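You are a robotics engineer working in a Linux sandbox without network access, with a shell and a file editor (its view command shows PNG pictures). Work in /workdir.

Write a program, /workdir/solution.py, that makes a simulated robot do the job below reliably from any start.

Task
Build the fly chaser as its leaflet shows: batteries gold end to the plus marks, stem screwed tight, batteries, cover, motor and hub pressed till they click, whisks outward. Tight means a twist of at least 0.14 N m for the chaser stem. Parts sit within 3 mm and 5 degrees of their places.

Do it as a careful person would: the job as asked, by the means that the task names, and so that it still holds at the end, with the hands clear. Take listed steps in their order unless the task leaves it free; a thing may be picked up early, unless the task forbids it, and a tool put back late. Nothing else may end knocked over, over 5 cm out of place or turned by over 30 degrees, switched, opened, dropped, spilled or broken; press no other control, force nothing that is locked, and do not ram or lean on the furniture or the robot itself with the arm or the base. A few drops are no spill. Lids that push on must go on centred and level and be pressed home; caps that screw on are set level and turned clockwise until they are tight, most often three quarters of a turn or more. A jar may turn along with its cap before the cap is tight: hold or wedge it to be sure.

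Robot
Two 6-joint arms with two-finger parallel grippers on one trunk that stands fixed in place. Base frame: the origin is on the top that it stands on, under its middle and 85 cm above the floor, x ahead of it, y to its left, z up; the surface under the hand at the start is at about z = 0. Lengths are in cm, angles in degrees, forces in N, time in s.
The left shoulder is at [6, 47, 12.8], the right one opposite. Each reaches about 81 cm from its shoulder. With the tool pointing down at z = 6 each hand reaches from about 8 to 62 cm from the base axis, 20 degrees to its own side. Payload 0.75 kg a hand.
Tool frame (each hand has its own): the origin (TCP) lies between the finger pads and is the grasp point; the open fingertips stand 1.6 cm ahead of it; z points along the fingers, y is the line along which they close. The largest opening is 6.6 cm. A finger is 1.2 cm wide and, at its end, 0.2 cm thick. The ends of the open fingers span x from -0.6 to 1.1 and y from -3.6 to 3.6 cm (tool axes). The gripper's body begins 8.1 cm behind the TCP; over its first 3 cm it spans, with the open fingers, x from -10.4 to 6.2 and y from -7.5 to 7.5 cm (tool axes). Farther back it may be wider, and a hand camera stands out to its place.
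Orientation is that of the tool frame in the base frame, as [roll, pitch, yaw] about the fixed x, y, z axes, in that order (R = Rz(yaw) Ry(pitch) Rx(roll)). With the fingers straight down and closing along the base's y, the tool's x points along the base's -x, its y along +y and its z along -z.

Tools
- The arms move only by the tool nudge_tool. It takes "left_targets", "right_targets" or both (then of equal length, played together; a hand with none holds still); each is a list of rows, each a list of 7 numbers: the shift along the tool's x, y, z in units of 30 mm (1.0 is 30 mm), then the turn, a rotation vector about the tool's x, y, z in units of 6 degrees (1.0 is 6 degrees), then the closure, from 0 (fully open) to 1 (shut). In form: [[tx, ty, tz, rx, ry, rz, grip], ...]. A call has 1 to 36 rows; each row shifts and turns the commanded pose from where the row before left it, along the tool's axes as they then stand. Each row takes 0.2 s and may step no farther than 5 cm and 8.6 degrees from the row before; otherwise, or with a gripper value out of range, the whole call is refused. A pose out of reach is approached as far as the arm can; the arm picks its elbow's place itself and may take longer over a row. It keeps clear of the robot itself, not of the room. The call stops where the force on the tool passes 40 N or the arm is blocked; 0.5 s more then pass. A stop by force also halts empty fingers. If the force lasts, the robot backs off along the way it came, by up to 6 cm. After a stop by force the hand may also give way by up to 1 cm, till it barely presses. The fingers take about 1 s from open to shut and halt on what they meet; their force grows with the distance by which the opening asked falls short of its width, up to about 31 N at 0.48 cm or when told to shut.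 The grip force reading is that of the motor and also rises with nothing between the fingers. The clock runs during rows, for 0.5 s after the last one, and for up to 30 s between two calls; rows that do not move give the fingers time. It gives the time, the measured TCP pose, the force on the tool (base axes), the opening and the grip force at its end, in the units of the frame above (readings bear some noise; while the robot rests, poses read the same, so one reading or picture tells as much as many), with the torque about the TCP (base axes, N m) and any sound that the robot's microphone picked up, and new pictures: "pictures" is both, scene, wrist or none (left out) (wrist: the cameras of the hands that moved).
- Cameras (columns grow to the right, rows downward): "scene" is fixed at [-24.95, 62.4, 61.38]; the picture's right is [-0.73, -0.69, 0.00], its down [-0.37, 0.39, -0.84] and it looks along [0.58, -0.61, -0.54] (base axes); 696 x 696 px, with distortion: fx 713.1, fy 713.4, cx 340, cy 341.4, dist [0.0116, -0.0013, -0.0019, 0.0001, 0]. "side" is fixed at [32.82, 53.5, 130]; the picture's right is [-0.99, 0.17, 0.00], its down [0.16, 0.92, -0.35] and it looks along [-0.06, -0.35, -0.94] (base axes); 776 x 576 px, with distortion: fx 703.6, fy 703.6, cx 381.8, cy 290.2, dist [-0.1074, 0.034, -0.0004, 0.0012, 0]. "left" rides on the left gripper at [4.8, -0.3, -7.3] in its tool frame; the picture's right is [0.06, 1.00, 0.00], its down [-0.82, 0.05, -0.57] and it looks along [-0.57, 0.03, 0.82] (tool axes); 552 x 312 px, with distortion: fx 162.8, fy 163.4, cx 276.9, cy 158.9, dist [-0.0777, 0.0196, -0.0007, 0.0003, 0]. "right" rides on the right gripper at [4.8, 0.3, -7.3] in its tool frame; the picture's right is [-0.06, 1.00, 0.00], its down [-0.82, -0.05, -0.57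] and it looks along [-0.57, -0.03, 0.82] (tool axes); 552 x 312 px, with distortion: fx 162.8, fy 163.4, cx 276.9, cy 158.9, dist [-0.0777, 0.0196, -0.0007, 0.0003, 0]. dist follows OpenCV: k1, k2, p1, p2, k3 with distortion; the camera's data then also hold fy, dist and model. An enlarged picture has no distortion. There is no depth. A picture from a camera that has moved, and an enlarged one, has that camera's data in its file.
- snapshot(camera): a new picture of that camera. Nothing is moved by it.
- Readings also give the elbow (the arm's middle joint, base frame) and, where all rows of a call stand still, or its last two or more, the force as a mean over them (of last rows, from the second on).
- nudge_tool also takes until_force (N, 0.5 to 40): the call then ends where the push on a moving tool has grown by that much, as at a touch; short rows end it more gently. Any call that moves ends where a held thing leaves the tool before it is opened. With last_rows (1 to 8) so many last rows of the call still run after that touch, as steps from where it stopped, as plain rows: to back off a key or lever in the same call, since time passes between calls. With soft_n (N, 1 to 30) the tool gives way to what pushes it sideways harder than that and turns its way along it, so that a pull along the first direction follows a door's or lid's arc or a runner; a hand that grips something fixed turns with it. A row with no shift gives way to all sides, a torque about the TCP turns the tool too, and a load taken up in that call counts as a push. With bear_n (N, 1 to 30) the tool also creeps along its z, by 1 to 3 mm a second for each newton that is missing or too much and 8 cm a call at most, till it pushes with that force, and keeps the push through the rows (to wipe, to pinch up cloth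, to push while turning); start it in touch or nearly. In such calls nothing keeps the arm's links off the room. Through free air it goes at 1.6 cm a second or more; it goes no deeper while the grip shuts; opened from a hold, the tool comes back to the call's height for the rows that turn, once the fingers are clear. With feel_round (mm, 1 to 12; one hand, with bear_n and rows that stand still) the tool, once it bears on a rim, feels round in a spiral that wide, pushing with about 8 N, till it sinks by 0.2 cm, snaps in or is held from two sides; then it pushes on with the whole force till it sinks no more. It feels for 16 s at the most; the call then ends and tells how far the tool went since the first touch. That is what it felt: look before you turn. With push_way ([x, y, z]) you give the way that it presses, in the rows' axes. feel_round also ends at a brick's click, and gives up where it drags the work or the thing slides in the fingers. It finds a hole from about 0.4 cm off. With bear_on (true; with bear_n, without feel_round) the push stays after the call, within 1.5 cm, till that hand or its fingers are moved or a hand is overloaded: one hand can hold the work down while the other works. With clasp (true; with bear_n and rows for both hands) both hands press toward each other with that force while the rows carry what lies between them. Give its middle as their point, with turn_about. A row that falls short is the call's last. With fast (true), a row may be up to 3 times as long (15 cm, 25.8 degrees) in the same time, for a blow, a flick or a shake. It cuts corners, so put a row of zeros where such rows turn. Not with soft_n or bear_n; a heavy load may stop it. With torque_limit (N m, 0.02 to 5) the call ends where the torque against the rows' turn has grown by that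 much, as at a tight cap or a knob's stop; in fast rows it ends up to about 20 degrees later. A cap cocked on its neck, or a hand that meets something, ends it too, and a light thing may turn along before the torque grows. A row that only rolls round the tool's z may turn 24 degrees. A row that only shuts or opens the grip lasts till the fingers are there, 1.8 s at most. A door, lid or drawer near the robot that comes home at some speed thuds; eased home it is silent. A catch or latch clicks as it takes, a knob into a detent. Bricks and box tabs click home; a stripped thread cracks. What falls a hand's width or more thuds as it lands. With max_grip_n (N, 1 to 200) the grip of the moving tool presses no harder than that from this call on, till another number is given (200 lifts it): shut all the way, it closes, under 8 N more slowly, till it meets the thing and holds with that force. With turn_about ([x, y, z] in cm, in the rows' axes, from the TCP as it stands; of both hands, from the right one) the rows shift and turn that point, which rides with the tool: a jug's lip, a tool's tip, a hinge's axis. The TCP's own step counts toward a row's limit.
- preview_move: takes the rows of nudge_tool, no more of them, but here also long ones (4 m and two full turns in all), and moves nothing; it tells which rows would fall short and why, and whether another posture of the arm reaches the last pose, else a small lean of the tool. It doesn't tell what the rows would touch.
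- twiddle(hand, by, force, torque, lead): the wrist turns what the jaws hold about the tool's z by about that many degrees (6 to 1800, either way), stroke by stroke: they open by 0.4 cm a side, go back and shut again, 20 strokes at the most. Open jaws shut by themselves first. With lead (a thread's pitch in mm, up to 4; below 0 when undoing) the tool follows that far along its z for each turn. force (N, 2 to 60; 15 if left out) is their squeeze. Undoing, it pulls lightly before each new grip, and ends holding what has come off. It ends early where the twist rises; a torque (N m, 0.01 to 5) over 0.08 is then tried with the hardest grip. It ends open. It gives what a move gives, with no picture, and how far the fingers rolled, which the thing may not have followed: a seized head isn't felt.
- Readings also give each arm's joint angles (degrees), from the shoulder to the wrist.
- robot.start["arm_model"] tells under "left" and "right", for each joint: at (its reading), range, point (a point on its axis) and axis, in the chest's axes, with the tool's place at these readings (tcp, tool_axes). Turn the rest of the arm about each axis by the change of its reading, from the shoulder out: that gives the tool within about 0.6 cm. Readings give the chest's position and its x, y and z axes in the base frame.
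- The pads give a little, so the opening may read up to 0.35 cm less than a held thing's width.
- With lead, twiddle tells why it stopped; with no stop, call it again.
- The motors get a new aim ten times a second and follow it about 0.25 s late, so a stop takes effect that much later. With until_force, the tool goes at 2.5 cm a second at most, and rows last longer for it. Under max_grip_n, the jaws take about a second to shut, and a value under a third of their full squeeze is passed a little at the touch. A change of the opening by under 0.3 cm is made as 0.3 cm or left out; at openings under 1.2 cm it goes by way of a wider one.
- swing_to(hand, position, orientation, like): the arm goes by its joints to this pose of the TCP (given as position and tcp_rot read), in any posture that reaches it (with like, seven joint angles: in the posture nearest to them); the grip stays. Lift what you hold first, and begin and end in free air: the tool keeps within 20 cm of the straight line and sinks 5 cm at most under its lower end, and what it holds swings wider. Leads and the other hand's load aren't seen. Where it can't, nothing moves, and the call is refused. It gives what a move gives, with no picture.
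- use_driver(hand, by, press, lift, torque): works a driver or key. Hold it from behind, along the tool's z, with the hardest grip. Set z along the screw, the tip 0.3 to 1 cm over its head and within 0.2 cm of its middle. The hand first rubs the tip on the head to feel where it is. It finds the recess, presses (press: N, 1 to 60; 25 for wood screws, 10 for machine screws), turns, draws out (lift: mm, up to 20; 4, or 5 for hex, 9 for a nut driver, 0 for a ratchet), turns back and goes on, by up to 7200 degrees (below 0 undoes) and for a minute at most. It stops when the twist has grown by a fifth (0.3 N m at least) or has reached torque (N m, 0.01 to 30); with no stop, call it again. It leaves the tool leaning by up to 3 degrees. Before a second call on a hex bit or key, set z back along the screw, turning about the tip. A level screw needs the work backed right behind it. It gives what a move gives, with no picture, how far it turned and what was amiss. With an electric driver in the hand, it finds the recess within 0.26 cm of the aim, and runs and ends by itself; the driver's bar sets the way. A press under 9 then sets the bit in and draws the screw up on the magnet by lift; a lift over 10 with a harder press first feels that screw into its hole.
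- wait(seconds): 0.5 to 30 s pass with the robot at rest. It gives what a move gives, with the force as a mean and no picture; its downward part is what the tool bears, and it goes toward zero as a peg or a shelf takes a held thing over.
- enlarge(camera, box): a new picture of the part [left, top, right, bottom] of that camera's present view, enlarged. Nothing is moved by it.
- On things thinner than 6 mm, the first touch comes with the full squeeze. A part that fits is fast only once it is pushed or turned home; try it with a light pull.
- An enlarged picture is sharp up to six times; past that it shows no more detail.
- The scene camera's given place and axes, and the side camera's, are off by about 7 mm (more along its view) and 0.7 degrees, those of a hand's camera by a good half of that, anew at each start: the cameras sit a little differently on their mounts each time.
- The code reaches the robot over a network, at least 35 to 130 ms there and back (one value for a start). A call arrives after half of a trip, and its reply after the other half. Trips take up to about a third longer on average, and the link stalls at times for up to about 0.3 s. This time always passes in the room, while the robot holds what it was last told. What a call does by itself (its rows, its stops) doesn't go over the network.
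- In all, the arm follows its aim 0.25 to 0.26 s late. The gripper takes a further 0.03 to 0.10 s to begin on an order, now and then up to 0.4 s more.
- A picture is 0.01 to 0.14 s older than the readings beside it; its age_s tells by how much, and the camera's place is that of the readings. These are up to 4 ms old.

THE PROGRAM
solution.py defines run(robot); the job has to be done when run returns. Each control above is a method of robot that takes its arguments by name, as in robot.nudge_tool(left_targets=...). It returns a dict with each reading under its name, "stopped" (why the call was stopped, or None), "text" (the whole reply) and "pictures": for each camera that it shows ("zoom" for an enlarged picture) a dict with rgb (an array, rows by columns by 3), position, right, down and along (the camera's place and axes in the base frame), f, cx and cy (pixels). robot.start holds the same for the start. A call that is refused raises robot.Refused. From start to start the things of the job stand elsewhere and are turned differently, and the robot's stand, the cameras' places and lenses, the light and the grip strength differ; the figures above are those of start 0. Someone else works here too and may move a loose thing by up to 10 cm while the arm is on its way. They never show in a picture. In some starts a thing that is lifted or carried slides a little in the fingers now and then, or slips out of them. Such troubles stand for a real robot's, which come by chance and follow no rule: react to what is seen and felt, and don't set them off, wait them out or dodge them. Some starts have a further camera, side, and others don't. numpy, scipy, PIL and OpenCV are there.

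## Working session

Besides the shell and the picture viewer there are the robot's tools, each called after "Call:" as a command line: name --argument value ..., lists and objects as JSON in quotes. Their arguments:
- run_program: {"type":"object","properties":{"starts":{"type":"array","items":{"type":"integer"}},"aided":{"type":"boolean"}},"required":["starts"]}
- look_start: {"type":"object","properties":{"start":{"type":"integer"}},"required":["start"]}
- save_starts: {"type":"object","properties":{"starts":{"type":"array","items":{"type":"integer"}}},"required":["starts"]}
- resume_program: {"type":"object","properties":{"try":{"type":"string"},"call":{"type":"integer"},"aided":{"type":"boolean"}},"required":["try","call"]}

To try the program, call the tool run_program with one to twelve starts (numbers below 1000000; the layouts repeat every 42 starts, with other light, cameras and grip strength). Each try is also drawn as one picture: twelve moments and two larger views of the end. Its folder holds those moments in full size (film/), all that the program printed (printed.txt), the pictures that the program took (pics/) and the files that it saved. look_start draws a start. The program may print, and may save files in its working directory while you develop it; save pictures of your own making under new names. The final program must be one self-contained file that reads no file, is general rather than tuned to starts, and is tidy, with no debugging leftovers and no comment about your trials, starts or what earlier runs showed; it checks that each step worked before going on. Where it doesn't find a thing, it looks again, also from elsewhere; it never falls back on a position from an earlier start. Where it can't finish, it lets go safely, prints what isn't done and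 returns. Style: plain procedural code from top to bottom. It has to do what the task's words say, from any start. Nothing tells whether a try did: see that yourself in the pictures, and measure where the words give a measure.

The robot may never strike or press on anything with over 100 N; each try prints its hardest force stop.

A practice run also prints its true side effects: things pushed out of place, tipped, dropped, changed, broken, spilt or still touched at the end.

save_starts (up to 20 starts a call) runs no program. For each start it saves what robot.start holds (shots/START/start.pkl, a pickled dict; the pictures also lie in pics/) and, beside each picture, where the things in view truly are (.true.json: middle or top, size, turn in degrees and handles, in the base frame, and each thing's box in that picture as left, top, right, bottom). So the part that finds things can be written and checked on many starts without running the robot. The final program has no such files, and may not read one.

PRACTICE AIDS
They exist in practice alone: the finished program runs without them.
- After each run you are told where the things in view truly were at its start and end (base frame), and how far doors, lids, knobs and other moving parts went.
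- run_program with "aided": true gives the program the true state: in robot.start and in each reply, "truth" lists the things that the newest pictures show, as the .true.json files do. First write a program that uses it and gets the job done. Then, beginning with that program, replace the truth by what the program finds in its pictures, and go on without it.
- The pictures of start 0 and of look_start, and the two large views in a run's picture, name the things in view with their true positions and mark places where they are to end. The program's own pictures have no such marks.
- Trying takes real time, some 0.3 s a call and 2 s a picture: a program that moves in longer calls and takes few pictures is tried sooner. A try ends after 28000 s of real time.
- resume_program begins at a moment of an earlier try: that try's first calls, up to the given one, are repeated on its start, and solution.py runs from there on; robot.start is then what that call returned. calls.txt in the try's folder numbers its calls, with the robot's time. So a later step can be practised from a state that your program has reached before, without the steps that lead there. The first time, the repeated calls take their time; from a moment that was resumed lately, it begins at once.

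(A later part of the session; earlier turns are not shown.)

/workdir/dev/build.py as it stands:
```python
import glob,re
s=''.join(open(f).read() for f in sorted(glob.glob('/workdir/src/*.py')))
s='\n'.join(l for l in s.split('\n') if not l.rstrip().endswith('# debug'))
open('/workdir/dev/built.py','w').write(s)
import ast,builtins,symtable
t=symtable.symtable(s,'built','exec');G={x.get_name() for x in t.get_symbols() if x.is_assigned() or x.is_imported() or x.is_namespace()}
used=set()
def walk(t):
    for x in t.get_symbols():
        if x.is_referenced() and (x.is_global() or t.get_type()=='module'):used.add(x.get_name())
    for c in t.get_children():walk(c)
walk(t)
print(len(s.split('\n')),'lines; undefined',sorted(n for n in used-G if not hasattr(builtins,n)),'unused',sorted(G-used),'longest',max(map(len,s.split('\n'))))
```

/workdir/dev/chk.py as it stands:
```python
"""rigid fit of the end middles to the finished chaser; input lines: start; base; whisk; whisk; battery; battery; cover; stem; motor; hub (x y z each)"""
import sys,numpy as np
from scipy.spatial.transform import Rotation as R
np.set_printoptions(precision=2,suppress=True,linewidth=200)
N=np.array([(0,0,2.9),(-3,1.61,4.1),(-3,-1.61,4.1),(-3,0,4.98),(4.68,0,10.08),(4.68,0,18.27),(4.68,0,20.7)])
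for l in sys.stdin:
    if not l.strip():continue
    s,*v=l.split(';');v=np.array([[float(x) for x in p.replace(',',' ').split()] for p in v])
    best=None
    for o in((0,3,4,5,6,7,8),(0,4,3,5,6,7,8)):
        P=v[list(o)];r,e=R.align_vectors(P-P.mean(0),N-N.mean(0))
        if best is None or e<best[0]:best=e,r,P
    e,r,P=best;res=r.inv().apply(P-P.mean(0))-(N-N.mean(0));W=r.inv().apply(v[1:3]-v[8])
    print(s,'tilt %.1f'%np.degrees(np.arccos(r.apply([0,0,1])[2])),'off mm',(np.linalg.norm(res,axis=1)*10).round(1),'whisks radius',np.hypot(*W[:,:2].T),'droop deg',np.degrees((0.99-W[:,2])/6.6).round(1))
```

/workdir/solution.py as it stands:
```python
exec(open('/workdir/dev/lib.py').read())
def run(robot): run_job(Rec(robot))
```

```bash
cd /workdir && sed -n 2040,2380p dev/built.py
```

```text
        compare(hand, target, points, views, *((20, (0.3, 0.7)) if len(views) > 1 else (14, (0.1, 0.5))))
        creep(hand, *over(entry + 0.3, *off), way, 0.07, 1.6, 6)
        creep(hand, *over(entry - 0.5, *off), way, 1)
        compare(hand, target, points, [close_up(OTHER[hand], points, 1.0) for _ in watched], 20, (0.1, 0.5))
        aside, above, turned = misfit(part, target, seat)
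        if state['clicks'] or aside < 0.2 and above < entry - 0.25 and turned < 6:
            break
        glide(hand, shift(-2 * way) @ tool(hand), 0.5)
        measure_held(hand)
    else:
        raise Trouble(f"the {part['name']} does not go in")
    creep(hand, *over(joint['rests']), way, 1, 0.5, 2)
    if part['name'] in ('battery', 'cover') and angle(tool(hand)[:3, 2], way) < 30 and not state['clicks']:
        push(hand, *over(-0.35), way, 24)
    relax(hand)
    part['trust'] = 2
    let_go(hand)


def reach_top(part, families):
    """Brings the hand that does it best down on the top of a part in its seat, as if the part stood straight.  Returns that hand."""
    seen, top = part['T'], JOINTS[part['name']]['top'] * Z
    part['T'] = straight = pose(frames(seen[:3, 0], named('base')[0]['T'][:3, 2]), apply(seen, top)) @ shift(-top)
    plan = cheapest(plan for hand, family in product(HANDS, families) for plan in picks(hand, part, family))
    part['T'] = seen
    if np.isinf(plan['cost']):
        raise NoWay(f"no hand gets at the top of the {part['name']}")
    plan.update(reach=inv(seen) @ straight @ plan['reach'], open=plan['open'] if plan['seats'] else plan['width'])
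    park(OTHER[plan['hand']])
    reach_for(part, plan)
    state['tried'].pop()
    return plan['hand']


def press_home(part, target, seat):
    """Presses a part into its seat with the fingertips: lightly if it has only to be righted, and briskly if it is stubborn."""
    name, top = part['name'], JOINTS[part['name']]['top']
    hand = reach_top(part, [presses(top, *span) for span in JOINTS[name]['spans']])
    place = named('stem')[0]['T'] @ JOINTS['motor']['seats'][0] @ seat if name == 'hub' else target['T'] @ seat
    T, way = shift(apply(place, top * Z) - apply(part['T'], top * Z)) @ tool(hand), -place[:3, 2]
    most, step = (3, 3) if name == 'whisk' else (18, 3) if state['clicks'] else (42, 3) if part['tries'] < 2 else (56, 14)
    creep(hand, shift(0.4 * way) @ tool(hand), FINGERTIP, way, 1, 0.3, 1)
    push(hand, shift(1.2 * way) @ T, FINGERTIP, way, most, step)
    withdraw(hand, Z)


def roll(hand, by, pace=20, **options):
    """Rolls the wrist alone, clockwise as the fingers point.  Returns the twist that it then bears, in N m."""
    commands = command_of(hand) + np.linspace(0, by * SIGNS[hand] * np.eye(6)[5], int(abs(by) / pace) + 2)[1:]
    return -np.array(send(hand, commands, **options)[hand + '_ft_torque']) @ tool(hand)[:3, 2]


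def screw_tight(stem):
    """Turns the stem stroke by stroke till it stops, then twists on till the wrist's torque shows that it is tight.

    A stem that has stopped before is first eased back.  If the base turns along, the hand also presses it down."""
    hand, idle, stops = reach_top(stem, [grasps([JOINTS['stem']['top'] * Z], -Z, Y, 2.18, 1.2, seats=True, aside=0)]), [], 0
    for stroke in range(-1 if stem.pop('tight', False) else 0, 14):
        roll(hand, (100 if stroke < 0 else -110) - command_of(hand)[5] * SIGNS[hand][5])
        idle += [roll(hand, 2), roll(hand, 2)]
        grip(hand, 0)
        if abs(opening(hand) - 2.1) > 0.3 or stops > 2:
            break
        if stops:
            lean(hand, -12 * Z, 0 * Z)
        roll(hand, -210 if stroke < 0 else 210, 6, **dict(torque_limit=0.1, may_stop=True) if stroke >= 0 else {})
        stops += bool(state['reading']['stopped'])
        for _ in range(12 if state['reading']['stopped'] else int(stroke >= 0)):
            twist = roll(hand, 1.5) - np.median(idle)
            stem['tight'] = twist > 0.24
            if stem['tight']:
                break
        grip(hand, 3.6)
        if stem.get('tight'):
            break
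    let_go(hand)


# ---------------------------------------------------------------------------
# The job
# ---------------------------------------------------------------------------

STEPS = [(name, seat) for name, joint in JOINTS.items() for seat in joint['seats']]
PRESSES = dict(battery=2, cover=4, motor=4, hub=4)  # the parts that click, and within how many presses they should
MOST_TROUBLES = 14


def find_missing(views, any_way):
    """Adds the parts that are not known yet; places where a part was sought in vain come last.  Returns whether all are known."""
    for name in ('whisk', 'whisk', 'battery', 'battery', 'motor', 'hub', 'cover', 'stem'):
        if len(named(name)) < len(JOINTS[name]['seats']):
            found = list(islice(candidates(views, name, any_way), 1 + len(state['empty'])))
            found.sort(key=lambda body: sum(norm(middle_of(body) - place) < 1.5 for place in state['empty']))
            state['things'] += found[:1]
    return sum(body['name'] in JOINTS for body in state['things']) == len(STEPS)


def take_stock():
    """Calibrates the arms and finds the things on the table, keeping high above what is not known yet."""
    unknown = [zone((x, 90), 90, (0, z), name='unknown') for x, z in ((0, 15), (44, 24), (50, 28))]
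    state['things'] = [make_body('table', np.eye(4)), make_body('trunk', np.eye(4))] + unknown
    for hand in HANDS:
        find_mount(hand)
    views = []
    for attempt in range(4):
        state['doubt'] = attempt
        try:
            if views:
                views += survey()
            else:
                views = calibrate(survey())
                state['things'] += furnish(views)
            if find_missing(views, attempt > 0):
                break
        except Trouble as trouble:
            print(f'survey: {trouble}')
            back_out()
    if not views:
        raise Trouble('the table was not made out')
    state['things'] = things_but(*unknown)


def find_chaser():
    """Finds the chaser afresh from a safe distance, as it may have been moved."""
    base, known = named('base')[0], state['things']
    solids = [(paint, apply(inv(base['T']) @ piece['T'], corners)) for piece in chaser() for paint, corners in piece['shape']['solids']]
    whole, hand, views = dict(name='base', shape=make_shape(solids), T=base['T']), free_hand(base['T'][:3, 3]), []
    try:
        state['things'] = things_but(*chaser()) + [dict(whole, leeway=4)]
        park(OTHER[hand])
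        grip(hand, FULL_OPENING)
        for _ in range(2):
            views.append(look_at(hand, skin_of(whole), [], views, (26, 34), (40, 80), 9))
        state['things'] = state['things'][:-1]
        match = best_fit(views, whole, [slid_pose(views, whole, 11, range(-48, 49, 8))], ((0.6, 0.6, 0.25), (0.7, 0.7, 3)), 14)
    finally:
        state['things'] = known
    if match > 0.4:
        put(base, whole['T'])


def find_board(views):
    """Finds the board afresh; if it has been moved, so have the loose parts on it."""
    board = named('board')[0]
    found, views = dict(board), best_views(views, skin_of(board), 6)
    match = best_fit(views, found, [slid_pose(views, board, 11, range(-9, 10, 3))], ((2, 2, 0.1), (0.05, 0.05, 4)), 14, board)
    if match > 0.45 and norm(skin_of(found) - skin_of(board)).max() > 1.5:
        change = found['T'] @ inv(board['T'])
        for body in [body for body in things_but(*chaser()) if body['name'] in JOINTS and lies_over('board', middle_of(body))] + [board]:
            body['T'] = change @ body['T']


def look_again():
    """Surveys the table for the parts that are missing; after several looks in vain, for all loose ones."""
    known = state['things']
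    try:
        state['things'] = known + [zone((0, 90), 90, (0, 15), name='unknown')]
        views = survey()
    finally:
        state['things'] = known
    find_board(views)
    if state['doubt'] % 4 == 3:
        state['things'] = things_but(*[body for body in known if body['name'] in JOINTS and not body.get('fixed')
                                       and refine(best_views(views, skin_of(body), 4), dict(body), 8, (0.3, 3), body) < 0.35])
    find_missing(views, True)


def back_out():
    """Takes the hands, the empty ones first, away from whatever they have met or are near."""
    for hand in sorted(HANDS, key=lambda hand: state[hand]['held'] is not None):
        arm = state[hand]
        with suppress(Trouble):
            way_back = arm['came_from']
            relax(hand)
            if arm['held'] is not None and state['clicks']:
                arm['held']['trust'], arm['held'] = 2, None
            if arm['held'] is None and arm['closure'] == 1:
                grip(hand, opening(hand) + 1)
            if way_back is not None and strides(hand, posture(hand), way_back, 3) > 1:
                swing(hand, way_back)
        with suppress(Trouble):
            if room_at(hand, posture(hand), obstacles(hand)) < 2:
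                withdraw(hand, -tool(hand)[:3, 2] if arm['held'] is None else Z)


def carry_on(hand, target, seats):
    """Takes a held part a step on: into its seat, to the other hand, or to a place where it can be taken better."""
    body, plan = state[hand]['held'], dict(NONE, way='relay')
    measure_held(hand)
    for way, about in WAYS.items():
        if about['cost'] + 8 < plan['cost']:
            step = way_on(hold_of(hand), body, list(target['T'] @ seats), way)
            plan = cheapest([plan, dict(step, way=way, cost=step['cost'] + about['cost'])])
    if plan['way'] == 'direct':
        set_in(hand, target, seats)
    elif plan['way'] == 'relay':
        lay_down(hand, plan.get('place'))
        body['troubles'] = 0
    else:
        hand_over(hand, plan)


def work_on(part, target, seats):
    """Looks at a part that lies or sits somewhere, and takes it or makes it fast.  Returns whether it is home.

    A part that was put in its seat has some trust: it takes two looks to believe that it is not there.
    One that does not click in spite of several presses is taken out and set in anew."""
    name, tries, shows = part['name'], part.get('tries', 0), inspect(part, target)
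    aside, above, turned = misfit(part, target, seats[0])
    fast = part.get('tight') if name == 'stem' else state['clicks'] or part.get('presses', 0) > 8
    entered = shows and aside < (1.2 if fast else 0.45) and above < JOINTS[name]['entry'] - 0.15 and turned < (30 if name == 'whisk' else 12)
    entered = entered and (fast or tries < PRESSES.get(name, np.inf))
    part['trust'] = 2 if entered else max(part.get('trust', 0) - 1, 0)
    part['lost'] = not shows and not part['trust']
    if part['lost'] or part['trust'] == 1:
        raise Trouble(f'the {name} is not where it should be')
    if not entered:
        pick_up(part, list(target['T'] @ seats))
        return False
    part['T'] = nearest_alike(part, target['T'] @ seats[0])
    if (fast or name == 'whisk') and above < 0.2 + 0.05 * tries and turned < (2.5 if name in ('motor', 'hub') else 4) + 0.6 * tries:
        if target['name'] == 'base':
            part['T'] = target['T'] @ seats[0]
        return True
    part['tries'] = tries
    if name == 'stem':
        screw_tight(part)
        find_chaser()
    else:
        press_home(part, target, seats[0])
    part.update(tries=tries + 1, presses=part.get('presses', 0) + 1)
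    return False


def next_part(name, place):
    """The loose part of a kind that is in its seat or else nearest to it, unless it gives trouble; if there is none, it is sought."""
    if all(body.get('fixed') for body in named(name)):
        look_again()
    loose = [body for body in named(name) if not body.get('fixed')]
    if not loose:
        raise Trouble(f'the {name} is not in sight')
    return min(loose, key=lambda body: (not body.get('trust'), body.get('troubles', 0) // 3, norm(middle_of(body) - place[:3, 3])))


def recover(place):
    """Gets the hands clear after trouble and finds again what may have moved; now and then it lays a held part down.

    A part that slipped out right over its place may have dropped into it."""
    for body in [body for body in state['things'] if body.pop('slipped', False)]:
        if norm((body['T'] - place)[:3, 3]) < 4.5:
            body.update(trust=2, T=pose(body['T'][:3, :3], place[:3, 3] + 0.3 * Z))
        else:
            body['lost'] = True
    lost = [body for body in state['things'] if body.get('lost')]
    state.update(things=things_but(*lost), empty=state['empty'] + [middle_of(body) for body in lost])
    back_out()
    stood = middle_of(named('base')[0])
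    with suppress(NoWay):
        find_chaser()
        if holder() is not None and state['doubt'] % 3 == 0:
            lay_down(holder())
    if lost or norm(middle_of(named('base')[0]) - stood) > 3:
        look_again()


def far_socket_first(hub):
    """Numbers the hub's sockets so that the first whisk does not bar the way to the second."""
    whisks = named('whisk')
    if whisks and not any(whisk.get('fixed') for whisk in whisks):
        hub['T'] = max(hub['T'] @ ALIKE['hub'], key=lambda T: min(norm(apply(T, 9 * X) - middle_of(whisk)) for whisk in whisks))


def mount(name, seat):
    """Gets a part home in a seat; after trouble it backs out, looks again and tries other ways."""
    target, part, troubled = named(JOINTS[name]['on'])[0], {}, False
    seats = np.array(hub_seats(target) if name == 'hub' else [seat])
    state.update(doubt=0, clicks=0, empty=[], tried=[])
    if name == 'whisk':
        far_socket_first(target)
    for _ in range(40):
        try:
            if troubled:
                recover(target['T'] @ seat)
                troubled = False
            if holder() is not None:
                carry_on(holder(), target, seats)
            else:
                part = next_part(name, target['T'] @ seat)
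                part.update(fixed=work_on(part, target, seats), seat=seats[0])
                if part['fixed']:
                    return
        except Trouble as trouble:
            print(f'{name}: {trouble}')
            troubled, state['doubt'], part['troubles'] = True, state['doubt'] + 1, part.get('troubles', 0) + 1
            part['lost'] = part.get('lost') or part['troubles'] % 4 == 0 and not part.get('trust') and holder() is None
            if state['doubt'] > MOST_TROUBLES:
                break
    raise Trouble(f'the {name} is not home')


def press_popped():
    """If fewer parts are latched than should be, presses those that can be got at, the last one first, till the missing click comes."""
    fitted_parts = [part for part in chaser() if part['name'] in PRESSES]
    for part in sorted(fitted_parts, key=lambda part: -part['T'][2, 3]):
        target, part['tries'], state['clicks'] = named(JOINTS[part['name']]['on'])[0], 0, 0
        try:
            if state['latched'] < len(fitted_parts) and inspect(part, target):
                press_home(part, target, part['seat'])
        except Trouble as trouble:
            print(f"{part['name']}: {trouble}")
            back_out()
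    if state['latched'] < len(fitted_parts):
        print('A part was pressed hard, but its click was not heard.')
    state['latched'] = len(fitted_parts)


def run(robot):
    begin(robot)
    left_to_do = [name for name, _ in STEPS]
    try:
        take_stock()
        for name, seat in STEPS:
            mount(name, seat)
            press_popped()
            left_to_do.pop(0)
    except Trouble as trouble:
        print(f"Giving up: {trouble}. Not fitted: {', '.join(left_to_do)}.")
    back_out()
    with suppress(Trouble):
        if holder() is not None:
            lay_down(holder())
    for hand in HANDS:
        with suppress(Trouble):
            park(hand)
```

```bash
cd /workdir && grep -n "A last look" dev/build.py src/*.py; python3 - <<'E'
import random
random.seed(29)
L=list(range(42));random.shuffle(L)
print([random.randrange(170,23000)*42+l for l in L])
print(L)
E
```

```text
src/a_math.py:5:Push fits are pressed till they click and the stem is twisted till it is tight.  A last look checks each part.
[572442, 657384, 716886, 204899, 429777, 419068, 815134, 895036, 655880, 553905, 857619, 143677, 512538, 198617, 370595, 213606, 954772, 475992, 102451, 766979, 554713, 231892, 578397, 867512, 909059, 593425, 649298, 394226, 856953, 914595, 221413, 448939, 881102, 935197, 289587, 931508, 390227, 28074, 37250, 555598, 577378, 762083]
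[24, 0, 30, 23, 33, 34, 40, 16, 8, 9, 21, 37, 12, 41, 29, 36, 28, 6, 13, 17, 19, 10, 15, 2, 11, 7, 20, 14, 27, 3, 31, 1, 26, 25, 39, 32, 5, 18, 38, 22, 4, 35]
```

```bash
cd /workdir && sed -i 's/  A last look checks each part\./  Each part is checked by sight before the next./' src/a_math.py && python3 dev/build.py && cp dev/built.py solution.py && cp dev/built.py dev/sol_074.py && head -8 solution.py && grep -n "debug\|note(\|open(\|pickle\|truth" solution.py; python3 -c "import ast;ast.parse(open('solution.py').read())"
```

```text
2374 lines; undefined [] unused ['clear_of_hand', 'run'] longest 148
"""Builds the fly chaser: batteries, cover, stem, motor, hub and whisks, in the leaflet's order.

The hands' cameras find every part by fitting its shape to the edges in their pictures.  One hand takes the part, hands
it over or lays it down where that is needed, and lowers it into its seat while the other hand's camera watches.
Push fits are pressed till they click and the stem is twisted till it is tight.  Each part is checked by sight before the next.
"""
from contextlib import suppress
from itertools import islice, product
```

Call:
run_program --starts '[572442,657384,716886,204899,429777,419068]'

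```text
start 572442: the program ran to its end; ended at 1215 s after 1044 calls; force stops 0; side effects: none; picture: runs/074_start572442/film.png
truly, at the start (base frame, cm): fly chaser base middle [29.9, 9.8, 2.9], turned 100.0 degrees; pink fly whisk middle [32.2, 27.3, 2.4], turned -90.0 degrees; pink fly whisk middle [38.7, 27.3, 2.4], turned -90.0 degrees; chaser battery middle [33.9, 43.6, 0.7], turned -172.0 degrees; chaser battery middle [21.0, 29.9, 1.5], turned -62.0 degrees; battery cover middle [30.0, -12.3, 2.8], turned -161.0 degrees; chaser stem middle [37.7, -9.0, 7.5], turned 90.0 degrees; motor head middle [40.5, -23.8, 2.5], turned 127.0 degrees; red rotor hub middle [32.8, -24.4, 1.6], turned -137.0 degrees; market dial scale pan middle [55.3, 28.7, 20.3], slid to 0.0 (shut 0.0, open 1.6); small parts board middle [32.2, 6.0, 1.6], turned -90.0 degrees; market dial scale middle [54.9, 28.6, 8.5], turned -82.0 degrees; fly chaser leaflet middle [58.0, -4.5, 13.3], turned -90.0 degrees; cookie can lid middle [26.5, 43.5, 0.2], turned 90.0 degrees; order card middle [28.0, -32.0, 0.0], turned -90.0 degrees; empty cookie can middle [27.0, 54.0, 5.0], turned 90.0 degrees
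truly, at the end (base frame, cm): fly chaser base middle [29.9, 9.9, 2.9], turned 99.0 degrees; pink fly whisk middle [34.7, 7.8, 21.3], turned -50.0 degrees; pink fly whisk middle [23.5, 21.0, 21.5], turned 130.0 degrees; chaser battery middle [28.8, 6.7, 4.1], turned 99.0 degrees; chaser battery middle [31.9, 7.2, 4.1], turned 99.0 degrees; battery cover middle [30.4, 6.9, 5.0], turned -80.0 degrees; chaser stem middle [29.1, 14.4, 10.1], turned 174.0 degrees; motor head middle [29.1, 14.4, 18.3], turned -109.0 degrees; red rotor hub middle [29.1, 14.4, 20.7], turned 130.0 degrees; cookie can lid middle [26.5, 43.5, 0.2], turned 90.0 degrees; order card middle [28.0, -32.0, 0.0], turned -90.0 degrees; empty cookie can middle [27.0, 54.0, 5.0], turned 90.0 degrees; wafer rolls bag middle [31.9, -48.9, 1.3]; cookie can lid middle [27.0, 65.0, 10.2], turned 90.0 degrees; market dial scale pan middle [55.3, 28.7, 20.3], slid to 0.0 (shut 0.0, open 1.6); impulse bag sealer press arm middle [55.0, -41.4, 13.2], turned to -24.0 degrees (shut -24.0, open 0.0)
truly, parts that move: market dial scale pan slides from 0 (shut) to 16 (open) mm: 0 at the start, 0 to 0 on the way, 0 at the end; label printer print button slides from 0 (shut) to 2 (open) mm: -0 at the start, -0 to -0 on the way, -0 at the end; impulse bag sealer press arm turns from -24 (shut) to 0 (open) degrees: -24 at the start, -24 to -24 on the way, -24 at the end; label printer roll cover turns from 0 (shut) to 100 (open) degrees: -0 at the start, -0 to -0 on the way, -0 at the end; impulse bag sealer film dial turns from 0 (shut) to 90 (open) degrees: 0 at the start, 0 to 0 on the way, 0 at the end
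whisk: no free way for the left arm

start 657384: the program ran to its end; ended at 1136 s after 1082 calls; force stops 0; side effects: none; picture: runs/074_start657384/film.png
truly, at the start (base frame, cm): fly chaser base middle [23.0, -0.1, 2.8], turned -18.0 degrees; pink fly whisk middle [33.4, 30.1, 2.0], turned 146.0 degrees; pink fly whisk middle [40.5, 15.7, 2.3], turned 116.0 degrees; chaser battery middle [23.0, 29.3, 1.5], turned 61.0 degrees; chaser battery middle [48.8, 34.0, 0.7], turned 117.0 degrees; battery cover middle [21.6, -14.0, 2.8], turned -156.0 degrees; chaser stem middle [37.7, -14.0, 7.5], turned 90.0 degrees; motor head middle [46.2, -15.2, 1.6], turned 20.0 degrees; red rotor hub middle [29.5, -22.5, 1.6], turned -155.0 degrees; small parts board middle [32.2, 1.0, 1.6], turned -90.0 degrees; market dial scale pan middle [58.4, 22.7, 20.3], slid to 0.0 (shut 0.0, open 1.6); fly chaser leaflet middle [58.0, -9.5, 13.3], turned -90.0 degrees; market dial scale middle [58.0, 22.7, 8.5], turned -94.0 degrees; order card middle [28.0, -37.0, 0.0], turned -90.0 degrees; cookie can lid middle [26.5, 38.5, 0.2], turned 90.0 degrees; label printer print button middle [51.0, 39.5, 7.8], slid to -0.0 (shut 0.0, open 0.2)
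truly, at the end (base frame, cm): fly chaser base middle [23.0, -0.2, 2.8], turned -20.0 degrees; pink fly whisk middle [30.1, 6.4, 21.5], turned 67.0 degrees; pink fly whisk middle [23.3, -9.6, 21.4], turned -113.0 degrees; chaser battery middle [19.6, -0.6, 3.9], turned -19.0 degrees; chaser battery middle [20.7, 2.4, 3.9], turned -20.0 degrees; battery cover middle [20.1, 0.9, 4.7], turned 161.0 degrees; chaser stem middle [27.1, -1.7, 10.1], turned 120.0 degrees; motor head middle [26.8, -1.7, 18.3], turned 77.0 degrees; red rotor hub middle [26.7, -1.7, 20.7], turned -113.0 degrees; empty cookie can middle [27.0, 49.0, 5.0], turned 90.0 degrees; cookie can lid middle [27.0, 60.0, 10.2], turned 90.0 degrees; cookie can lid middle [26.5, 38.5, 0.2], turned 90.0 degrees; order card middle [28.0, -37.0, 0.0], turned -90.0 degrees; cashew cookie middle [27.0, 60.0, 4.3], turned 90.0 degrees; wafer rolls bag middle [31.9, -53.9, 1.3]; full cookie can middle [27.0, 60.0, 5.0], turned 90.0 degrees
truly, parts that move: market dial scale pan slides from 0 (shut) to 16 (open) mm: 0 at the start, 0 to 0 on the way, 0 at the end; label printer print button slides from 0 (shut) to 2 (open) mm: -0 at the start, -0 to -0 on the way, -0 at the end; label printer roll cover turns from 0 (shut) to 100 (open) degrees: -0 at the start, -0 to -0 on the way, -0 at the end; impulse bag sealer press arm turns from -24 (shut) to 0 (open) degrees: -24 at the start, -24 to -24 on the way, -24 at the end; impulse bag sealer film dial turns from 0 (shut) to 90 (open) degrees: 0 at the start, 0 to 0 on the way, 0 at the end

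start 716886: the program ran to its end; ended at 1351 s after 1300 calls; force stops 5, the hardest at 45 N; side effects: none; picture: runs/074_start716886/film.png
truly, at the start (base frame, cm): fly chaser base middle [20.7, 4.7, 2.8], turned -45.0 degrees; pink fly whisk middle [44.1, 30.0, 0.8], turned 96.0 degrees; pink fly whisk middle [38.7, 36.6, 1.0], turned 95.0 degrees; chaser battery middle [21.6, 30.6, 1.5], turned -114.0 degrees; chaser battery middle [30.9, 29.0, 1.5], turned 89.0 degrees; battery cover middle [19.7, -24.3, 2.5], turned 88.0 degrees; chaser stem middle [37.7, -9.0, 7.5], turned 90.0 degrees; motor head middle [46.7, -10.8, 1.7], turned 16.0 degrees; red rotor hub middle [32.3, -9.7, 1.6], turned 26.0 degrees; label printer print button middle [51.0, 44.5, 7.8], slid to -0.0 (shut 0.0, open 0.2); label printer roll cover middle [58.3, 47.0, 10.4], turned to -0.0 degrees (shut 0.0, open 100.0); small parts board middle [32.2, 6.0, 1.6], turned -90.0 degrees; label printer middle [53.3, 47.0, 5.1], turned -90.0 degrees; fly chaser leaflet middle [58.0, -4.5, 13.3], turned -90.0 degrees; market dial scale pan middle [64.3, 27.4, 20.3], slid to -0.0 (shut 0.0, open 1.6); can seamer lifting lever middle [47.8, 67.0, 12.4], turned to 0.0 degrees (shut 0.0, open 50.0)
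truly, at the end (base frame, cm): fly chaser base middle [20.5, 5.0, 2.7], turned -43.0 degrees; pink fly whisk middle [24.5, -6.4, 21.8], turned -75.0 degrees; pink fly whisk middle [20.0, 10.4, 21.2], turned 105.0 degrees; chaser battery middle [17.1, 5.8, 3.7], turned -43.0 degrees; chaser battery middle [19.3, 8.2, 3.8], turned -43.0 degrees; battery cover middle [18.1, 7.0, 4.6], turned -42.0 degrees; chaser stem middle [23.3, 1.9, 10.2], turned -39.0 degrees; motor head middle [22.5, 2.0, 18.3], turned 61.0 degrees; red rotor hub middle [22.3, 2.0, 20.8], turned 105.0 degrees; cookie can lid middle [26.5, 43.5, 0.2], turned 90.0 degrees; order card middle [28.0, -32.0, 0.0], turned -90.0 degrees; empty cookie can middle [27.0, 54.0, 5.0], turned 90.0 degrees; wafer rolls bag middle [31.9, -48.9, 1.3]; cookie can lid middle [27.0, 65.0, 10.2], turned 90.0 degrees; impulse bag sealer press arm middle [55.0, -41.4, 13.2], turned to -24.0 degrees (shut -24.0, open 0.0); label printer print button middle [51.0, 44.5, 7.8], slid to -0.0 (shut 0.0, open 0.2)
truly, parts that move: label printer print button slides from 0 (shut) to 2 (open) mm: -0 at the start, -0 to -0 on the way, -0 at the end; label printer roll cover turns from 0 (shut) to 100 (open) degrees: -0 at the start, -0 to -0 on the way, -0 at the end; market dial scale pan slides from 0 (shut) to 16 (open) mm: -0 at the start, -0 to -0 on the way, -0 at the end; can seamer lifting lever turns from 0 (shut) to 50 (open) degrees: 0 at the start, 0 to 0 on the way, 0 at the end; impulse bag sealer press arm turns from -24 (shut) to 0 (open) degrees: -24 at the start, -24 to -24 on the way, -24 at the end; impulse bag sealer film dial turns from 0 (shut) to 90 (open) degrees: 0 at the start, 0 to 0 on the way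, 0 at the end
motor: the motor is not where it should be

start 204899: the program ran to its end; ended at 1058 s after 1001 calls; force stops 0; side effects: none; picture: runs/074_start204899/film.png
truly, at the start (base frame, cm): fly chaser base middle [25.0, 6.2, 2.8], turned -172.0 degrees; pink fly whisk middle [25.2, 20.0, 1.5], turned 171.0 degrees; pink fly whisk middle [43.0, 29.8, 1.5], turned 131.0 degrees; chaser battery middle [41.2, 18.6, 1.5], turned -20.0 degrees; chaser battery middle [19.5, 24.6, 1.3], turned 14.0 degrees; battery cover middle [20.0, -9.3, 2.7], turned 57.0 degrees; chaser stem middle [37.7, -9.0, 7.5], turned 90.0 degrees; motor head middle [39.8, -16.6, 2.4], turned 53.0 degrees; red rotor hub middle [19.9, -25.1, 1.4], turned -164.0 degrees; fly chaser leaflet middle [56.3, -4.1, 13.3], turned -88.0 degrees; small parts board middle [32.2, 6.0, 1.6], turned -90.0 degrees; market dial scale pan middle [62.5, 27.8, 20.3], slid to 0.0 (shut 0.0, open 1.6); order card middle [28.0, -32.0, 0.0], turned -90.0 degrees; market dial scale middle [62.2, 27.7, 8.5], turned -87.0 degrees; cookie can lid middle [26.5, 43.5, 0.2], turned 90.0 degrees; label printer print button middle [51.0, 44.5, 7.8], slid to -0.0 (shut 0.0, open 0.2)
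truly, at the end (base frame, cm): fly chaser base middle [24.9, 6.3, 2.8], turned -173.0 degrees; pink fly whisk middle [16.5, -2.2, 21.2], turned -113.0 degrees; pink fly whisk middle [23.4, 13.7, 21.2], turned 67.0 degrees; chaser battery middle [27.6, 8.2, 4.1], turned -173.0 degrees; chaser battery middle [28.0, 5.0, 4.1], turned -173.0 degrees; battery cover middle [27.8, 6.6, 4.9], turned 7.0 degrees; chaser stem middle [20.1, 5.7, 9.9], turned 169.0 degrees; motor head middle [20.0, 5.7, 18.0], turned -85.0 degrees; red rotor hub middle [19.9, 5.7, 20.5], turned 67.0 degrees; cookie can lid middle [26.5, 43.5, 0.2], turned 90.0 degrees; order card middle [28.0, -32.0, 0.0], turned -90.0 degrees; empty cookie can middle [27.0, 54.0, 5.0], turned 90.0 degrees; wafer rolls bag middle [31.9, -48.9, 1.3]; cookie can lid middle [27.0, 65.0, 10.2], turned 90.0 degrees; impulse bag sealer press arm middle [55.0, -41.4, 13.2], turned to -24.0 degrees (shut -24.0, open 0.0); label printer print button middle [51.0, 44.5, 7.8], slid to -0.0 (shut 0.0, open 0.2)
truly, parts that move: market dial scale pan slides from 0 (shut) to 16 (open) mm: 0 at the start, 0 to 0 on the way, 0 at the end; label printer print button slides from 0 (shut) to 2 (open) mm: -0 at the start, -0 to -0 on the way, -0 at the end; impulse bag sealer press arm turns from -24 (shut) to 0 (open) degrees: -24 at the start, -24 to -24 on the way, -24 at the end; label printer roll cover turns from 0 (shut) to 100 (open) degrees: -0 at the start, -0 to -0 on the way, -0 at the end; impulse bag sealer film dial turns from 0 (shut) to 90 (open) degrees: 0 at the start, 0 to 0 on the way, 0 at the end

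start 429777: the program ran to its end; ended at 1274 s after 1200 calls; force stops 0; side effects: none; picture: runs/074_start429777/film.png
truly, at the start (base frame, cm): fly chaser base middle [33.8, 11.5, 2.9], turned -171.0 degrees; pink fly whisk middle [32.4, 27.5, 2.4], turned -89.0 degrees; pink fly whisk middle [19.9, 26.3, 0.8], turned -99.0 degrees; chaser battery middle [51.7, 20.0, 0.7], turned -101.0 degrees; chaser battery middle [28.1, 33.3, 1.5], turned -93.0 degrees; battery cover middle [31.9, -9.2, 2.8], turned -95.0 degrees; chaser stem middle [38.5, -8.7, 7.5], turned 91.0 degrees; motor head middle [39.6, -21.6, 2.4], turned -142.0 degrees; red rotor hub middle [30.0, -19.3, 1.6], turned -115.0 degrees; small parts board middle [32.8, 6.2, 1.6], turned -89.0 degrees; fly chaser leaflet middle [58.8, -5.0, 13.3], turned -87.0 degrees; market dial scale pan middle [59.9, 29.8, 20.3], slid to -0.0 (shut 0.0, open 1.6); cookie can lid middle [26.5, 43.5, 0.2], turned 90.0 degrees; order card middle [28.0, -32.0, 0.0], turned -90.0 degrees; market dial scale middle [59.5, 29.8, 8.5], turned -86.0 degrees; label printer print button middle [51.0, 44.5, 7.8], slid to -0.0 (shut 0.0, open 0.2)
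truly, at the end (base frame, cm): fly chaser base middle [33.7, 11.6, 2.9], turned -172.0 degrees; pink fly whisk middle [30.6, 2.6, 21.7], turned -80.0 degrees; pink fly whisk middle [27.5, 19.6, 21.2], turned 100.0 degrees; chaser battery middle [36.5, 13.6, 4.1], turned -171.0 degrees; chaser battery middle [36.9, 10.5, 4.1], turned -172.0 degrees; battery cover middle [36.7, 12.0, 5.0], turned 9.0 degrees; chaser stem middle [29.2, 11.0, 10.1], turned -178.0 degrees; motor head middle [29.1, 11.0, 18.3], turned -133.0 degrees; red rotor hub middle [29.1, 11.1, 20.7], turned 100.0 degrees; cookie can lid middle [26.5, 43.5, 0.2], turned 90.0 degrees; order card middle [28.0, -32.0, 0.0], turned -90.0 degrees; empty cookie can middle [27.0, 54.0, 5.0], turned 90.0 degrees; wafer rolls bag middle [31.9, -48.9, 1.3]; cookie can lid middle [27.0, 65.0, 10.2], turned 90.0 degrees; impulse bag sealer press arm middle [55.0, -41.4, 13.2], turned to -24.0 degrees (shut -24.0, open 0.0); label printer print button middle [51.0, 44.5, 7.8], slid to -0.0 (shut 0.0, open 0.2)
truly, parts that move: market dial scale pan slides from 0 (shut) to 16 (open) mm: -0 at the start, -0.3 to -0 on the way, -0 at the end; label printer print button slides from 0 (shut) to 2 (open) mm: -0 at the start, -0 to -0 on the way, -0 at the end; impulse bag sealer press arm turns from -24 (shut) to 0 (open) degrees: -24 at the start, -24 to -24 on the way, -24 at the end; label printer roll cover turns from 0 (shut) to 100 (open) degrees: -0 at the start, -0 to -0 on the way, -0 at the end; impulse bag sealer film dial turns from 0 (shut) to 90 (open) degrees: 0 at the start, 0 to 0 on the way, 0 at the end

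start 419068: the program ran to its end; ended at 970 s after 931 calls; force stops 0; side effects: none; picture: runs/074_start419068/film.png
truly, at the start (base frame, cm): fly chaser base middle [16.3, -1.0, 2.7], turned -172.0 degrees; pink fly whisk middle [30.0, 36.1, 0.8], turned 71.0 degrees; pink fly whisk middle [36.7, 21.7, 1.2], turned -87.0 degrees; chaser battery middle [22.1, 39.0, 0.7], turned -166.0 degrees; chaser battery middle [21.4, 27.9, 1.5], turned -154.0 degrees; battery cover middle [29.1, -18.1, 2.8], turned 41.0 degrees; chaser stem middle [32.7, -9.0, 7.5], turned 90.0 degrees; motor head middle [37.2, -16.8, 2.4], turned 172.0 degrees; red rotor hub middle [14.6, -17.2, 1.3], turned 54.0 degrees; fly chaser leaflet middle [53.0, -4.5, 13.3], turned -90.0 degrees; market dial scale pan middle [50.8, 28.0, 20.3], slid to 0.0 (shut 0.0, open 1.6); small parts board middle [27.2, 6.0, 1.6], turned -90.0 degrees; market dial scale middle [50.4, 27.9, 8.5], turned -79.0 degrees; label printer print button middle [46.0, 44.5, 7.8], slid to -0.0 (shut 0.0, open 0.2); order card middle [23.0, -32.0, 0.0], turned -90.0 degrees; cookie can lid middle [21.5, 43.8, 0.2], turned 89.0 degrees
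truly, at the end (base frame, cm): fly chaser base middle [16.1, -0.8, 2.7], turned -175.0 degrees; pink fly whisk middle [12.1, 7.5, 21.0], turned 83.0 degrees; pink fly whisk middle [10.1, -9.8, 21.2], turned -97.0 degrees; chaser battery middle [19.2, -2.1, 4.1], turned -174.0 degrees; chaser battery middle [18.9, 1.1, 4.1], turned -175.0 degrees; battery cover middle [19.0, -0.5, 4.9], turned 6.0 degrees; chaser stem middle [11.3, -1.2, 9.7], turned -97.0 degrees; motor head middle [11.1, -1.2, 17.9], turned 10.0 degrees; red rotor hub middle [11.1, -1.1, 20.4], turned 83.0 degrees; market dial scale pan middle [50.8, 28.0, 20.3], slid to 0.0 (shut 0.0, open 1.6); cookie can lid middle [21.4, 43.9, 0.2], turned 89.0 degrees; order card middle [23.0, -32.0, 0.0], turned -90.0 degrees; impulse bag sealer press arm middle [50.0, -41.4, 13.2], turned to -24.0 degrees (shut -24.0, open 0.0); wafer rolls bag middle [26.9, -48.9, 1.3]; empty cookie can middle [22.0, 54.0, 5.0], turned 90.0 degrees; label printer print button middle [46.0, 44.5, 7.8], slid to -0.0 (shut 0.0, open 0.2)
truly, parts that move: market dial scale pan slides from 0 (shut) to 16 (open) mm: 0 at the start, 0 to 0 on the way, 0 at the end; label printer print button slides from 0 (shut) to 2 (open) mm: -0 at the start, -0 to -0 on the way, -0 at the end; impulse bag sealer press arm turns from -24 (shut) to 0 (open) degrees: -24 at the start, -24 to -24 on the way, -24 at the end; label printer roll cover turns from 0 (shut) to 100 (open) degrees: -0 at the start, -0 to -0 on the way, -0 at the end; impulse bag sealer film dial turns from 0 (shut) to 90 (open) degrees: 0 at the start, 0 to 0 on the way, 0 at the end
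```

```bash
cd /workdir && cmp solution.py dev/sol_074.py && cat > dev/fin.txt <<'E'
572442; 29.9, 9.9, 2.9; 34.7, 7.8, 21.3; 23.5, 21.0, 21.5; 28.8, 6.7, 4.1; 31.9, 7.2, 4.1; 30.4, 6.9, 5.0; 29.1, 14.4, 10.1; 29.1, 14.4, 18.3; 29.1, 14.4, 20.7
657384; 23.0, -0.2, 2.8; 30.1, 6.4, 21.5; 23.3, -9.6, 21.4; 19.6, -0.6, 3.9; 20.7, 2.4, 3.9; 20.1, 0.9, 4.7; 27.1, -1.7, 10.1; 26.8, -1.7, 18.3; 26.7, -1.7, 20.7
716886; 20.5, 5.0, 2.7; 24.5, -6.4, 21.8; 20.0, 10.4, 21.2; 17.1, 5.8, 3.7; 19.3, 8.2, 3.8; 18.1, 7.0, 4.6; 23.3, 1.9, 10.2; 22.5, 2.0, 18.3; 22.3, 2.0, 20.8
204899; 24.9, 6.3, 2.8; 16.5, -2.2, 21.2; 23.4, 13.7, 21.2; 27.6, 8.2, 4.1; 28.0, 5.0, 4.1; 27.8, 6.6, 4.9; 20.1, 5.7, 9.9; 20.0, 5.7, 18.0; 19.9, 5.7, 20.5
429777; 33.7, 11.6, 2.9; 30.6, 2.6, 21.7; 27.5, 19.6, 21.2; 36.5, 13.6, 4.1; 36.9, 10.5, 4.1; 36.7, 12.0, 5.0; 29.2, 11.0, 10.1; 29.1, 11.0, 18.3; 29.1, 11.1, 20.7
419068; 16.1, -0.8, 2.7; 12.1, 7.5, 21.0; 10.1, -9.8, 21.2; 19.2, -2.1, 4.1; 18.9, 1.1, 4.1; 19.0, -0.5, 4.9; 11.3, -1.2, 9.7; 11.1, -1.2, 17.9; 11.1, -1.1, 20.4
E
python3 dev/chk.py < dev/fin.txt; for d in runs/074_*; do echo $d; cat $d/printed.txt; done; head -5 runs/074_start716886/calls.txt; grep -n -i "stop\|snap\|pop" runs/074_start716886/calls.txt | cut -c1-220 | head -40
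```

```text
572442 tilt 0.4 off mm [0.2 0.5 0.6 0.4 0.6 0.1 0.3] whisks radius [8.65 8.66] droop deg [3.1 2. ]
657384 tilt 2.2 off mm [0.5 0.2 0.6 0.4 0.5 0.1 0.4] whisks radius [8.79 8.59] droop deg [2.4 1.7]
716886 tilt 5.3 off mm [0.3 0.4 0.9 0.3 0.3 0.9 0.1] whisks radius [8.71 8.69] droop deg [2.4 2.6]
204899 tilt 1.0 off mm [0.4 0.5 0.7 0.3 0.2 0.9 0.1] whisks radius [8.59 8.74] droop deg [1.9 3.2]
429777 tilt 0.4 off mm [0.4 0.7 0.3 0.4 0.9 0.5 0.5] whisks radius [8.64 8.65] droop deg [0.3 3.8]
419068 tilt 1.4 off mm [0.3 0.9 1.1 0.5 1.  0.9 0.9] whisks radius [8.66 8.76] droop deg [3.2 1.9]
runs/074_start204899
runs/074_start419068
runs/074_start429777
runs/074_start572442
whisk: no free way for the left arm
runs/074_start657384
runs/074_start716886
motor: the motor is not where it should be
1 1.4 s swing_to
2 2.4 s wait
3 2.5 s enlarge
4 3.9 s swing_to
5 5.3 s swing_to
```

View /workdir/runs/074_start716886/film.png

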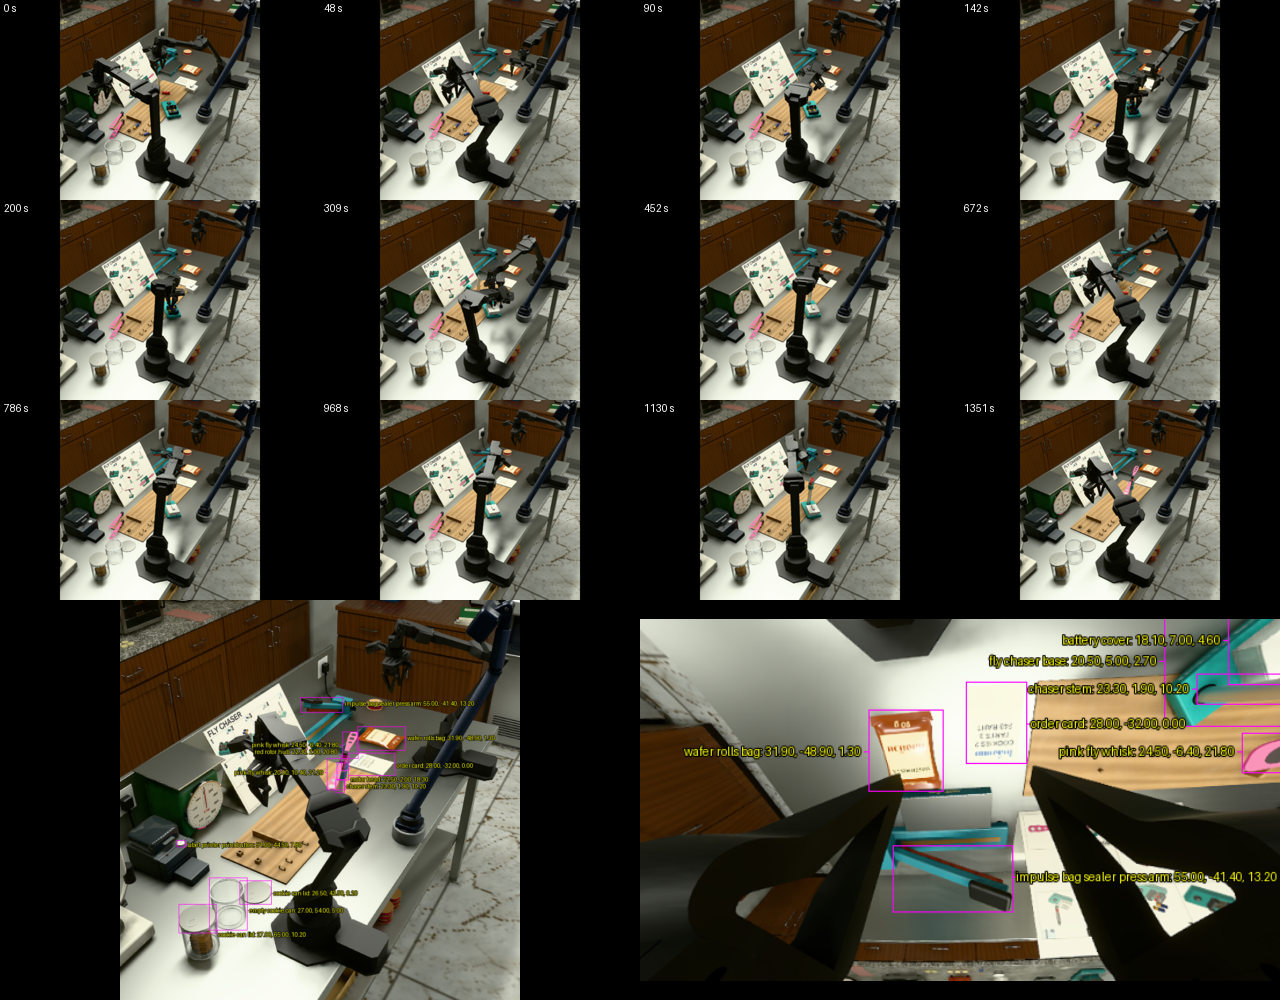

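```bash
cd /workdir && ls runs/074_start716886 runs/074_start716886/film; ls runs/074_start716886/pics | wc -l; ls runs/074_start716886/pics | sed -n 200,215p; awk '{print $4}' runs/074_start716886/calls.txt | sort | uniq -c; awk 'NF>4' runs/074_start716886/calls.txt | head
```

```text
runs/074_start716886:
calls.txt
film
film.png
pics
printed.txt
solution.py

runs/074_start716886/film:
00_0s.png
01_48s.png
02_90s.png
03_142s.png
04_200s.png
05_309s.png
06_452s.png
07_672s.png
08_786s.png
09_968s.png
10_1130s.png
11_1351s.png
448
1289_zoom.png
1292_zoom.json
1292_zoom.png
1298_zoom.json
1298_zoom.png
1299_zoom.json
1299_zoom.png
129_zoom.json
129_zoom.png
1311_zoom.json
1311_zoom.png
1312_zoom.json
1312_zoom.png
1324_zoom.json
1324_zoom.png
1327_zoom.json
    220 enlarge
    721 nudge_tool
    196 swing_to
    163 wait
```

```bash
cd /workdir && cat dev/full.py dev/sum.sh; python3 - <<'E'
L=[l.split() for l in open('/workdir/runs/074_start716886/calls.txt')]
s='';
for l in L:
    s+={'swing_to':'S','wait':'w','enlarge':'E','nudge_tool':'.'}.get(l[3],'?')
for i in range(0,len(s),100):print(i,L[i][1],s[i:i+100])
E
```

```text
exec(open('/workdir/dev/lib.py').read())
def run(robot): run_job(Rec(robot))
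#!/bin/bash
cd /workdir/runs
for d in $1*; do echo "== $d"; grep 'TROUBLE\|END\|HOME' $d/log.txt | cut -c1-330 | sed 's/HOME \([a-z]*\).*/\1/; s/TROUBLE/!/' | tr '\n' ';'; echo; done
0 1.4 SwESSwE.SwEESwEESwEESwEESwEESS.SwEESwEESwEESwEESwEESwEESwEESwEESwEESwEESwEESSSwEESwEESwEESwEESwEESwE
100 78.0 E.SwESwE.S.wE............wESwE.wE.SSSwEE.wEE..............wEE...............SS.SwESSwE.SwESwE.S.wE..
200 186.3 ..........wESwE.wE.S.wEE.wE..wEE.........wEE........S.SwESwESS.SwESwE.S.wE............wEESSwEE.wE.Sw
300 281.7 EE.wE.SSwEE................wEE................SS.SwESwESS.SwESwE.S.wE............wEESwEE.wE.SSwEE.wE
400 387.5 .SwEE.........wEE....SS.SwESwE.S.wE.................................................................
500 558.2 ...SwESSwE.SwESwE.SS.wE...........................SwESSwE.SwESwES.SSwESwE.SS.wE............wESSSwE.w
600 683.6 E.SSwEE..wEE.................wEE.........SS.SwESwE.S.wE........................................SwESw
700 772.5 E.SS.wE........................................SwESwE.S.wE.........................SwESwE.SS.wE.....
800 868.4 .................SwESSwE..SwESSwE.SwESwE.S.wE...............wESwE.wE.SSwEE.wEE.........wEE.........S
900 967.7 S.SwESwE.S.wE..................................SwESwESS.SSwESwE.SSS.wE.............wESSwE.wE.SSwEE.w
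1000 1067.4 EE........wEE......SS.SwESwE.S.wE.............................SwESwE.SSwESwE.S.wE.............wEESSw
1100 1163.1 EE.wE.SSwEE.wEE........wEE........SS.SwESwESS.SS.wE.......................SS.SSwESwESS.SwESwE.S.wE..
1200 1257.6 ..........wEESSwEE.wE.SSSwEE.wE.SSSwEE..........wEE......SS.SwESwE.S.wE....................SwESwE..S
```

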